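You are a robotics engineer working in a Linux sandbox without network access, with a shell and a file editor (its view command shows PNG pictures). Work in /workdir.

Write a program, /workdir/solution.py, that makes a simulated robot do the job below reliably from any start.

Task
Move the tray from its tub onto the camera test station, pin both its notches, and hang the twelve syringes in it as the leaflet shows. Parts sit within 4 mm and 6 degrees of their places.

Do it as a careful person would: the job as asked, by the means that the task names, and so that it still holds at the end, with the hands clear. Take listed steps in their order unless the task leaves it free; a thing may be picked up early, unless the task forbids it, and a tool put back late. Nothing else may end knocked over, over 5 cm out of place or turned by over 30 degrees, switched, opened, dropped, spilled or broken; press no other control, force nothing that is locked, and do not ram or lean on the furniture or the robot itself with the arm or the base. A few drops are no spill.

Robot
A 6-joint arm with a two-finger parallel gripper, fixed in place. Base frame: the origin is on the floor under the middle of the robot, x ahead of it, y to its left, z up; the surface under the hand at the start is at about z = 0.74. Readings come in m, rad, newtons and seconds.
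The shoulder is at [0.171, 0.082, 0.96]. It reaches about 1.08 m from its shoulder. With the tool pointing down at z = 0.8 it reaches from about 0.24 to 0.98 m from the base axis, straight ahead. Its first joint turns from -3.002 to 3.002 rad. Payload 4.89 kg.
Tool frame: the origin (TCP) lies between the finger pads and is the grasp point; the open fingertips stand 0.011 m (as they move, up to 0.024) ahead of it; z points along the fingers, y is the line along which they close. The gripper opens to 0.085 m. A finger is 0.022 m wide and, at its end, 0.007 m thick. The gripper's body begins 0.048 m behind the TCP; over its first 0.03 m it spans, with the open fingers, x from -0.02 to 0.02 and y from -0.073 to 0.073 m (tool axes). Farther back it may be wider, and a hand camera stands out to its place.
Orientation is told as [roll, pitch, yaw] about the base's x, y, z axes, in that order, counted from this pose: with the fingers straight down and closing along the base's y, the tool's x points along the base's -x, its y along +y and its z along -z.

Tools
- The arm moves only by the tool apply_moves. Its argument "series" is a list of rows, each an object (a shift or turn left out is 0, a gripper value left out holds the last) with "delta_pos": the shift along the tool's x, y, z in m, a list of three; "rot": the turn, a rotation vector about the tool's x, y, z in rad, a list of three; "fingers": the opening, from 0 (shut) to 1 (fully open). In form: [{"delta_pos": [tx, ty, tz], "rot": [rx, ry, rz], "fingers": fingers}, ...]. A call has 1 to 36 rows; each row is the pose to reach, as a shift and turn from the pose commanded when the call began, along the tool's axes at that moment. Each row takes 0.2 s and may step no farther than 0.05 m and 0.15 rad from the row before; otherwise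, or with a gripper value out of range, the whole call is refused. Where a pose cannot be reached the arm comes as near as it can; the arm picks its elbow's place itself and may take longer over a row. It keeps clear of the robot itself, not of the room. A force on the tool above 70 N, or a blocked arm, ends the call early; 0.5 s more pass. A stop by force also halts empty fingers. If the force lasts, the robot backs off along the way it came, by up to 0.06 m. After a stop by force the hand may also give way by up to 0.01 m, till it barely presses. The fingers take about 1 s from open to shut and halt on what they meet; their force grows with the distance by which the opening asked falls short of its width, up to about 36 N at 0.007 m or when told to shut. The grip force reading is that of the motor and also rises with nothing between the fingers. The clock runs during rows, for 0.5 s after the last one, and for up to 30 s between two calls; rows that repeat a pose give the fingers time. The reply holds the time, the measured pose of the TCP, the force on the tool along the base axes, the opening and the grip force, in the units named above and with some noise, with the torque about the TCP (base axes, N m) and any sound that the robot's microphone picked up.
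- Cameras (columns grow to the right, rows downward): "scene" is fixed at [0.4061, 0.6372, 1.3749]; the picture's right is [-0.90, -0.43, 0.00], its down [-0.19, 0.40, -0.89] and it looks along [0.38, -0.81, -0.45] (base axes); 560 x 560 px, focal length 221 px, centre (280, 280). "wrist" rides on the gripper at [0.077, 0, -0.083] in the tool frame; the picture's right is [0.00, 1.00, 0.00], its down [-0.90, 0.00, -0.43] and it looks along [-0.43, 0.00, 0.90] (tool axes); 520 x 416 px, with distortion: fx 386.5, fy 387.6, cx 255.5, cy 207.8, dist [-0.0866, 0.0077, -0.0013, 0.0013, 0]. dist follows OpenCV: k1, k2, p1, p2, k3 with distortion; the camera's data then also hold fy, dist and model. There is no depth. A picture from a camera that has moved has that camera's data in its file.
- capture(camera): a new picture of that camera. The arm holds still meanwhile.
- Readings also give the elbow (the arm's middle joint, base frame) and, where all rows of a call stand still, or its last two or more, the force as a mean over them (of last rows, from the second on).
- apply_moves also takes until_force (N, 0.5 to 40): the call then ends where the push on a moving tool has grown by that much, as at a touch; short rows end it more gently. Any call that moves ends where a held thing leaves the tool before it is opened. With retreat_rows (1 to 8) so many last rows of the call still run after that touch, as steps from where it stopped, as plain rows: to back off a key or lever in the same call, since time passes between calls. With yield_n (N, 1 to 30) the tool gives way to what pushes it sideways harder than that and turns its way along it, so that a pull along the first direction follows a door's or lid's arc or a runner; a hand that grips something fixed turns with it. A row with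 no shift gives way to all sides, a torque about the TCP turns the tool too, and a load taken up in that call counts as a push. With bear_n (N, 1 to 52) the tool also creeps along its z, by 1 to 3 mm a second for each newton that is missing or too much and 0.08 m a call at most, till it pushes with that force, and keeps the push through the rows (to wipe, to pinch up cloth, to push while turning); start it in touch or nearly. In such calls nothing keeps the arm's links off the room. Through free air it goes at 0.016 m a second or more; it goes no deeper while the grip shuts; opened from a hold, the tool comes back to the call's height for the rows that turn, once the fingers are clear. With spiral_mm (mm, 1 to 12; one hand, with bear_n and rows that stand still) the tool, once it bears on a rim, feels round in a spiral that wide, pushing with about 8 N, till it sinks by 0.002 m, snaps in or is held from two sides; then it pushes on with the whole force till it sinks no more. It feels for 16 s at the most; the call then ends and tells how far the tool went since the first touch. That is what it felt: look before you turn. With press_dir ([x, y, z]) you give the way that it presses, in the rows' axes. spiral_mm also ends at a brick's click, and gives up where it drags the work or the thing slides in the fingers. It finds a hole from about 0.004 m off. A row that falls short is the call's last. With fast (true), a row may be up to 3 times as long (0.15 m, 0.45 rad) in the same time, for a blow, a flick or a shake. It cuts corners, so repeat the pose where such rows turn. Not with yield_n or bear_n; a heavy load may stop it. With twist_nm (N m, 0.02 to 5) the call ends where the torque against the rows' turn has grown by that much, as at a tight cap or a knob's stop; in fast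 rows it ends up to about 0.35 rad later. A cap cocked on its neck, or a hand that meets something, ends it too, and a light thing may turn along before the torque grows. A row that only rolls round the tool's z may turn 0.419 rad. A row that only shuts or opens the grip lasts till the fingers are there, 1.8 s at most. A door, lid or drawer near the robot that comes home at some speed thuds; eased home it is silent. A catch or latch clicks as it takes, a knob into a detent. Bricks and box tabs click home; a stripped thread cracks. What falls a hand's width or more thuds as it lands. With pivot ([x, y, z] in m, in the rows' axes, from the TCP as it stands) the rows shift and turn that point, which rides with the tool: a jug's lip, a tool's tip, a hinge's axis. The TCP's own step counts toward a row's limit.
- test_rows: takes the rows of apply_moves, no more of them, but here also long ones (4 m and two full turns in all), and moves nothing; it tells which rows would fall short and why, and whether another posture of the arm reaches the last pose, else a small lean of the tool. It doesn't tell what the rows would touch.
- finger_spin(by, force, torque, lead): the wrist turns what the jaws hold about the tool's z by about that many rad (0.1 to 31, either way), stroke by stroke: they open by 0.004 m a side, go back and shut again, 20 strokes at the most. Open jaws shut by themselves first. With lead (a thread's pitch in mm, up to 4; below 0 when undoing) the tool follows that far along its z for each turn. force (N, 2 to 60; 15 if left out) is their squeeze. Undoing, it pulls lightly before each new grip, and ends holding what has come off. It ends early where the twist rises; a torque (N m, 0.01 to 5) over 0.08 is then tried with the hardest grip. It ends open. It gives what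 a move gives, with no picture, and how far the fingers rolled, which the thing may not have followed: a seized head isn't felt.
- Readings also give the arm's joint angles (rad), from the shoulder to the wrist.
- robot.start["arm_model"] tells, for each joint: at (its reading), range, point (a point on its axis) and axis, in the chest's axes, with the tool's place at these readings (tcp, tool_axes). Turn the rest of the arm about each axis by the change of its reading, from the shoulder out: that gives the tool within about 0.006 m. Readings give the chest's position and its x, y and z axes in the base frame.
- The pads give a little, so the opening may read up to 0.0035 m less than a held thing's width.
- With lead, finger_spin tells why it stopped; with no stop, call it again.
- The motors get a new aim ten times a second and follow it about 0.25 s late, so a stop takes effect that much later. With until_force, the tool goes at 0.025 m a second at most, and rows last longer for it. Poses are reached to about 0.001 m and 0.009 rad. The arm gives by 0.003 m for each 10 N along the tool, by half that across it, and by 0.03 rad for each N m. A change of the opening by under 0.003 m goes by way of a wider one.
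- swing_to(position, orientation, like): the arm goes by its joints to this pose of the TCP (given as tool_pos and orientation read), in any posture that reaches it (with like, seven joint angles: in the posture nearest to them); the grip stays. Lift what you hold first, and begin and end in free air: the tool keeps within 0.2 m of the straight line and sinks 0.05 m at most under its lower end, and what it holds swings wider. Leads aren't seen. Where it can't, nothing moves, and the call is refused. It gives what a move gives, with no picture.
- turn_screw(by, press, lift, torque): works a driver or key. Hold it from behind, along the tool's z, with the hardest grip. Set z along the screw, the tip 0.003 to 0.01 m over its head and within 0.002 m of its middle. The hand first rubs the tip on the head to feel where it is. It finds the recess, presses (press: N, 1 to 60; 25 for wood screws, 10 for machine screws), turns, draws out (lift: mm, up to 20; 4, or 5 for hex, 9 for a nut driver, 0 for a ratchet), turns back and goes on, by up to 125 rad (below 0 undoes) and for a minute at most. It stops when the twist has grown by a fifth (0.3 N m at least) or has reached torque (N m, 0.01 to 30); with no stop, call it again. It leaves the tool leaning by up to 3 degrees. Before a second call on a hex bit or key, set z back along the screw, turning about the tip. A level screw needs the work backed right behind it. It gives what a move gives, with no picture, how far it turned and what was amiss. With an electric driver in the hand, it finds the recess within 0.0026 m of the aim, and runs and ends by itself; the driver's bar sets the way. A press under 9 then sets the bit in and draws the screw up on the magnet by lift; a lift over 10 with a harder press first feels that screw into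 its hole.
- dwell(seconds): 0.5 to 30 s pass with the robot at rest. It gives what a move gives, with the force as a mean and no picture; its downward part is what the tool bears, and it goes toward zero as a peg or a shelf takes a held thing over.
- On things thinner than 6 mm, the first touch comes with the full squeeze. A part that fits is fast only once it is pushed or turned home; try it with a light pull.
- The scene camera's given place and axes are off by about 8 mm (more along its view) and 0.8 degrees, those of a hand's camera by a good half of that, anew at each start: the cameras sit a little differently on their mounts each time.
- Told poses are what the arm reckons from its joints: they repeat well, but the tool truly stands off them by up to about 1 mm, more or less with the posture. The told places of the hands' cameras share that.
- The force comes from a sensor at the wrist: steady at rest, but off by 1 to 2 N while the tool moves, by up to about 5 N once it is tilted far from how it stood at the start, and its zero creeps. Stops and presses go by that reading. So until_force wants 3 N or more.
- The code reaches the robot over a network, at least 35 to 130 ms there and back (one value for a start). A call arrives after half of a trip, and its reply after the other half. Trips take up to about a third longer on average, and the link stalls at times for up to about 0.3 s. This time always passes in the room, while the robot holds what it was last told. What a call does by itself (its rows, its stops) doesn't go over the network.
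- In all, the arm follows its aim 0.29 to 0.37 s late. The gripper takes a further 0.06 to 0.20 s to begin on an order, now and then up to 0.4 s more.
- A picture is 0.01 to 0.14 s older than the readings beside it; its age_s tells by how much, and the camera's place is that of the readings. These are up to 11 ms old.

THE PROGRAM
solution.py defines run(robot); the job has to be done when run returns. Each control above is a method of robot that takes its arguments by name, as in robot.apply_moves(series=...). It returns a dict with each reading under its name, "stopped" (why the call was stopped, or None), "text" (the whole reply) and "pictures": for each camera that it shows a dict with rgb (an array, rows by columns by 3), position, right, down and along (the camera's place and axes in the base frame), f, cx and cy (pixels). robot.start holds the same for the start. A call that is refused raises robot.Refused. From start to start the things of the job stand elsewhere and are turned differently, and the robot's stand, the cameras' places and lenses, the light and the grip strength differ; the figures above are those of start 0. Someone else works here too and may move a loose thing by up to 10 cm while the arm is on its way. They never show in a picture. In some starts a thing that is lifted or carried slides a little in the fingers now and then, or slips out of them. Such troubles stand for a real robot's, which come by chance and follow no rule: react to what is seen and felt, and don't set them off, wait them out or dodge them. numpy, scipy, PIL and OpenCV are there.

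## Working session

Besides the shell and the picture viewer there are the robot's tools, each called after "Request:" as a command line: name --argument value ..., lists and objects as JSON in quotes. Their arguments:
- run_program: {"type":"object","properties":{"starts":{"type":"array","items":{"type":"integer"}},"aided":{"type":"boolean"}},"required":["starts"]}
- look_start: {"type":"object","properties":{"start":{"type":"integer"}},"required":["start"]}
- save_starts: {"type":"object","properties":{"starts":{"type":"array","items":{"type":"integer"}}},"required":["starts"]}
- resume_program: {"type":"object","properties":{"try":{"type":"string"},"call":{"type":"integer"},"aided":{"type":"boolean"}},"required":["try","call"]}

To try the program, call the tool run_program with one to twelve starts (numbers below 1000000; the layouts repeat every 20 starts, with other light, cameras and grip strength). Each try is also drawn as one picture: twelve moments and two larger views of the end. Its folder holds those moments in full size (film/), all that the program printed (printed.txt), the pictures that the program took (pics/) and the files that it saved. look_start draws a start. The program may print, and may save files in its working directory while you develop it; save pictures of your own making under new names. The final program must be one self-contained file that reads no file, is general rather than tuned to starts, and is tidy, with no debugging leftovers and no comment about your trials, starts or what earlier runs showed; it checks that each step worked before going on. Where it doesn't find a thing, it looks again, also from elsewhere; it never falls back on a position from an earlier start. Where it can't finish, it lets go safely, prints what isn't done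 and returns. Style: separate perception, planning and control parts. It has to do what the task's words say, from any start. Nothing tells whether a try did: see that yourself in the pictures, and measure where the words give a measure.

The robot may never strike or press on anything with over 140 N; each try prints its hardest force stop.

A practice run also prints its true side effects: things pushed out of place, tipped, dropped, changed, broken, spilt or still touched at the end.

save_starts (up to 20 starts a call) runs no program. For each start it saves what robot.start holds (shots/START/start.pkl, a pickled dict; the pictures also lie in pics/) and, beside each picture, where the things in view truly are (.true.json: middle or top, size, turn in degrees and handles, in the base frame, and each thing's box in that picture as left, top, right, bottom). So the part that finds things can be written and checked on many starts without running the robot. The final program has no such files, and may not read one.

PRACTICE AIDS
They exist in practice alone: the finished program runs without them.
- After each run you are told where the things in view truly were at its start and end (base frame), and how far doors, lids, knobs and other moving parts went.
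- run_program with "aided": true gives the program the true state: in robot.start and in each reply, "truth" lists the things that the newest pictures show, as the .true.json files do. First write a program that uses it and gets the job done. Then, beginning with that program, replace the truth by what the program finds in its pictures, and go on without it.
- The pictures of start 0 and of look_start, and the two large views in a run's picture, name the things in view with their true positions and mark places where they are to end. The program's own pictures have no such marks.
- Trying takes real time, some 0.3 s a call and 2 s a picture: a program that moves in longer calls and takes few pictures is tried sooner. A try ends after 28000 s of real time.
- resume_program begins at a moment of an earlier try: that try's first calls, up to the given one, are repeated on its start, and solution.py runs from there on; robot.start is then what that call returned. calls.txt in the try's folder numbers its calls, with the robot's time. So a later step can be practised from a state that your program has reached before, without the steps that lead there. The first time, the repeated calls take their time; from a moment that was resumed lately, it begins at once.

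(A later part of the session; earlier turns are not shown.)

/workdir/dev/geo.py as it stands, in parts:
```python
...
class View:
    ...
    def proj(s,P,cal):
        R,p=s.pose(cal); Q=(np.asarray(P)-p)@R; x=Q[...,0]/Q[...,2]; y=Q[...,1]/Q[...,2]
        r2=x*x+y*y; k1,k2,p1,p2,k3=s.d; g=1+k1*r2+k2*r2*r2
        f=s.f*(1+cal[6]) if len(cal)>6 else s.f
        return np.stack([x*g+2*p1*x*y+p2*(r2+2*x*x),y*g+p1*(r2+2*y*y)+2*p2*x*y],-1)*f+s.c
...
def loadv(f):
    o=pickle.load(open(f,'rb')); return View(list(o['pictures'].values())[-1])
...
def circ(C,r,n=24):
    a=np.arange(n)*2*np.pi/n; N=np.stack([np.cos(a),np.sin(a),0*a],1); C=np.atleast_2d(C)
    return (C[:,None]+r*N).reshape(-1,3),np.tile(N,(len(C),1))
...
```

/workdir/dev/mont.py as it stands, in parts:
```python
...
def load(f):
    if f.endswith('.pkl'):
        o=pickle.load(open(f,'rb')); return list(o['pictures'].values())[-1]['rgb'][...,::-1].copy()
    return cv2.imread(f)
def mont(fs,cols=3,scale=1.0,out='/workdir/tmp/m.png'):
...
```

View /workdir/tmp/m.png

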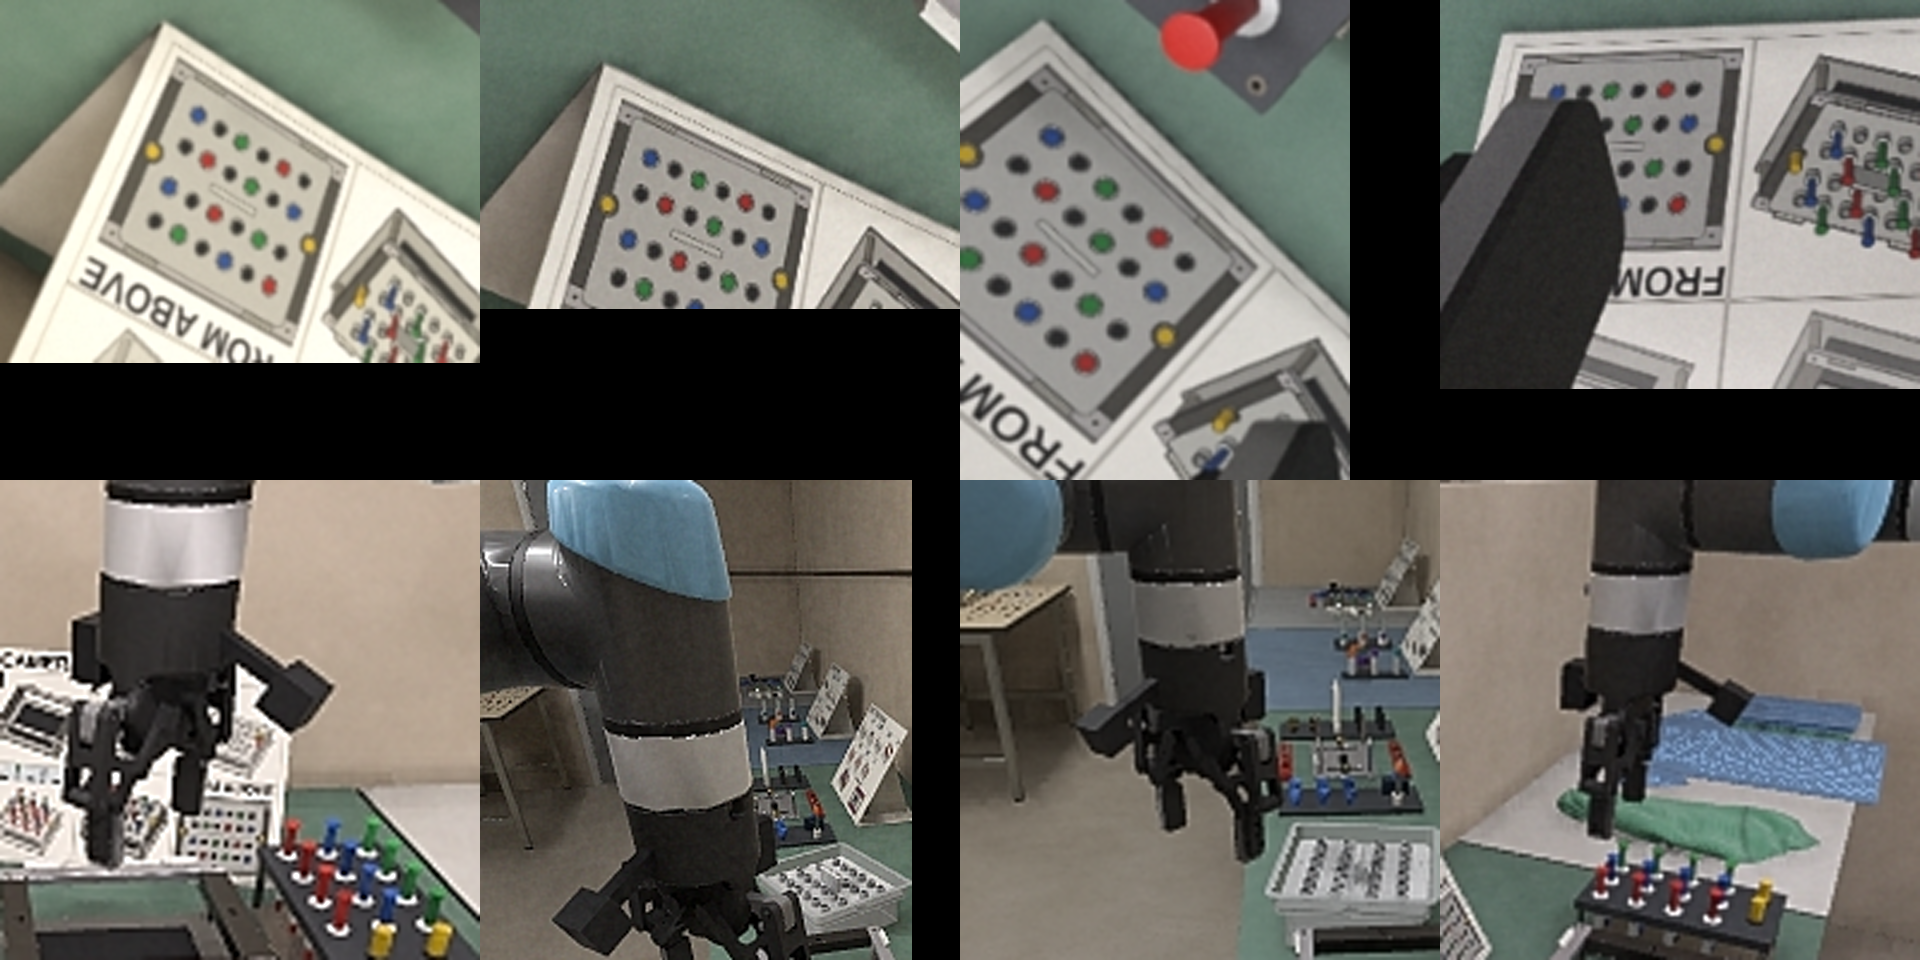

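```bash
cd /workdir; cat > dev/fit4.py <<'EOF'
import sys; sys.path.insert(0,'/workdir/dev')
from geo import *; from mont import mont
d='/workdir/runs/005_start16/'
x16=np.load('tmp/x16.npy'); cal=x16[:7]
def vert(v,c,w,z0,z1,res=0.00015):
    X,Z=np.meshgrid(np.arange(-w,w,res),np.arange(z1,z0,-res))
    P=np.stack([c[0]+0*X,c[1]+X,Z],-1); uv=v.proj(P,cal).astype(np.float32)
    im=cv2.remap(v.rgb,uv[...,0],uv[...,1],cv2.INTER_CUBIC)[...,::-1].copy()
    return im
def over(f,c,seat,rings,tcp):
    v=loadv(d+f); k=5; im=cv2.resize(v.rgb[...,::-1],None,fx=k,fy=k,interpolation=cv2.INTER_CUBIC)
    im=(255*(im/255.)**0.7).astype(np.uint8)
    for z,r in rings:
        uv=v.proj(circ([c[0],c[1],seat+z],r,36)[0],cal)
        for u in uv: cv2.circle(im,tuple(np.round((u+0.5)*k-0.5).astype(int)),1,(255,255,0),-1)
    for s in (1,-1):
      for xx in (-0.011,0.011):
        for yy in (0.0087,0.0157):
            u=v.proj(np.array(tcp)+[xx,s*yy,-0.0235],cal); cv2.circle(im,tuple(np.round((u+0.5)*k-0.5).astype(int)),3,(0,255,0),-1)
    return im[155*k:410*k,200*k:315*k]
sy=[(0.0455,0.0087),(0.043,0.0087),(0.002,0.0115),(0.002,0.0055),(0,0.0115),(-0.0785,0.002)]
pn=[(0.0385,0.0065),(0.036,0.0085),(0.007,0.0085),(0.007,0.0115),(0,0.0115),(-0.0195,0.004)]
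mont([over('d0_over.pkl',[0.6683,-0.0398],0.8315+0.9697-0.8716,sy,[0.6685,-0.0398,0.9697]),over('d0_lift.pkl',[0.7099,-0.3445],0.8315+1.0201-0.8716,sy,[0.7101,-0.3445,1.0201]),over('c_over.pkl',[0.5998,-0.2456],0.8315+0.8951-0.868,pn,[0.6002,-0.2456,0.8951])],3)
EOF
python3 dev/fit4.py
```

```text
(no output)
```

View /workdir/tmp/m.png

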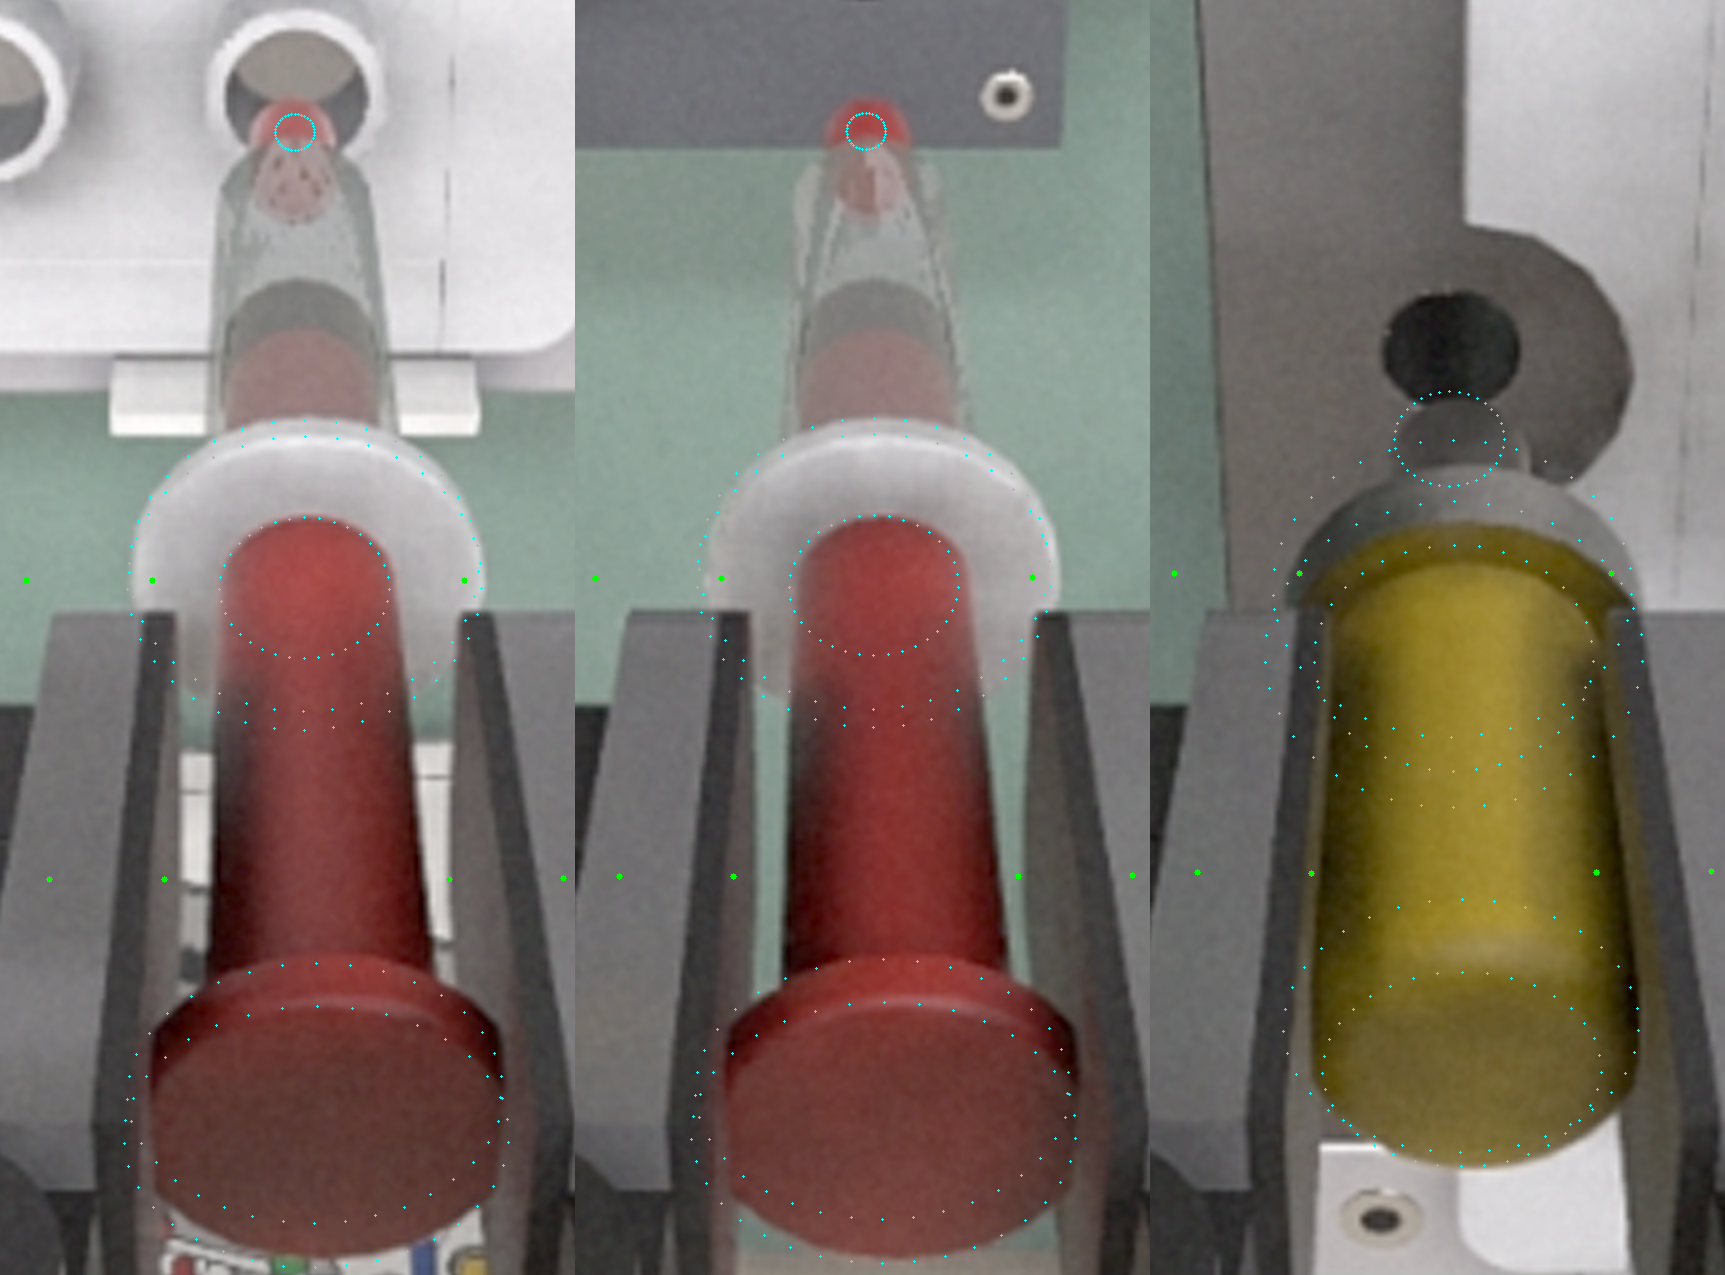

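```bash
cd /workdir; cat > dev/col.py <<'EOF'
import sys; sys.path.insert(0,'/workdir/dev')
from geo import *; from mont import mont
L=[]
for i in range(20):
    s=pickle.load(open(f'shots/{i}/start.pkl','rb')); rgb=s['pictures']['wrist']['rgb']
    im=cv2.GaussianBlur(rgb.astype(np.float32),(0,0),0.8); R,G,B=im.transpose(2,0,1); M=im.max(2)+15
    sc=np.stack([(R-np.maximum(G,B))/M,(G-np.maximum(R,B))/M,(B-np.maximum(R,G))/M,(np.minimum(R,G)-B)/M],-1)
    k=sc.argmax(2); m=sc.max(2)
    pal=np.array([[0,0,255],[0,255,0],[255,80,0],[0,255,255]])
    out=(pal[k]*np.where(m>0.3,1,np.where(m>0.22,0.6,np.where(m>0.15,0.3,0)))[...,None]).astype(np.uint8)
    print(i,np.round(np.percentile(sc.reshape(-1,4),99.8,axis=0),2),'green med',np.round(np.median(sc[...,1][sc[...,1]>0.04]),2))
    L.append(out)
mont(L,5,0.7)
EOF
python3 dev/col.py
```

```text
0 [0.66 0.43 0.41 0.57] green med 0.1
1 [0.67 0.43 0.38 0.53] green med 0.13
2 [0.66 0.4  0.42 0.56] green med 0.08
3 [0.07 0.1  0.04 0.1 ] green med 0.08
4 [0.62 0.38 0.38 0.54] green med 0.1
5 [0.17 0.41 0.31 0.56] green med 0.12
6 [0.58 0.34 0.4  0.08] green med 0.08
7 [ 0.09  0.14 -0.03  0.14] green med 0.12
8 [0.67 0.43 0.41 0.56] green med 0.08
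9 [0.6  0.43 0.41 0.59] green med 0.07
10 [0.63 0.37 0.44 0.54] green med 0.05
11 [0.04 0.08 0.07 0.07] green med 0.05
12 [0.05 0.12 0.02 0.13] green med 0.1
13 [0.66 0.44 0.41 0.57] green med 0.11
14 [0.67 0.43 0.42 0.57] green med 0.09
15 [0.6  0.1  0.06 0.09] green med 0.07
16 [0.26 0.1  0.07 0.08] green med 0.07
17 [0.64 0.42 0.39 0.47] green med 0.11
18 [0.66 0.4  0.43 0.54] green med 0.06
19 [0.66 0.42 0.4  0.53] green med 0.1
```

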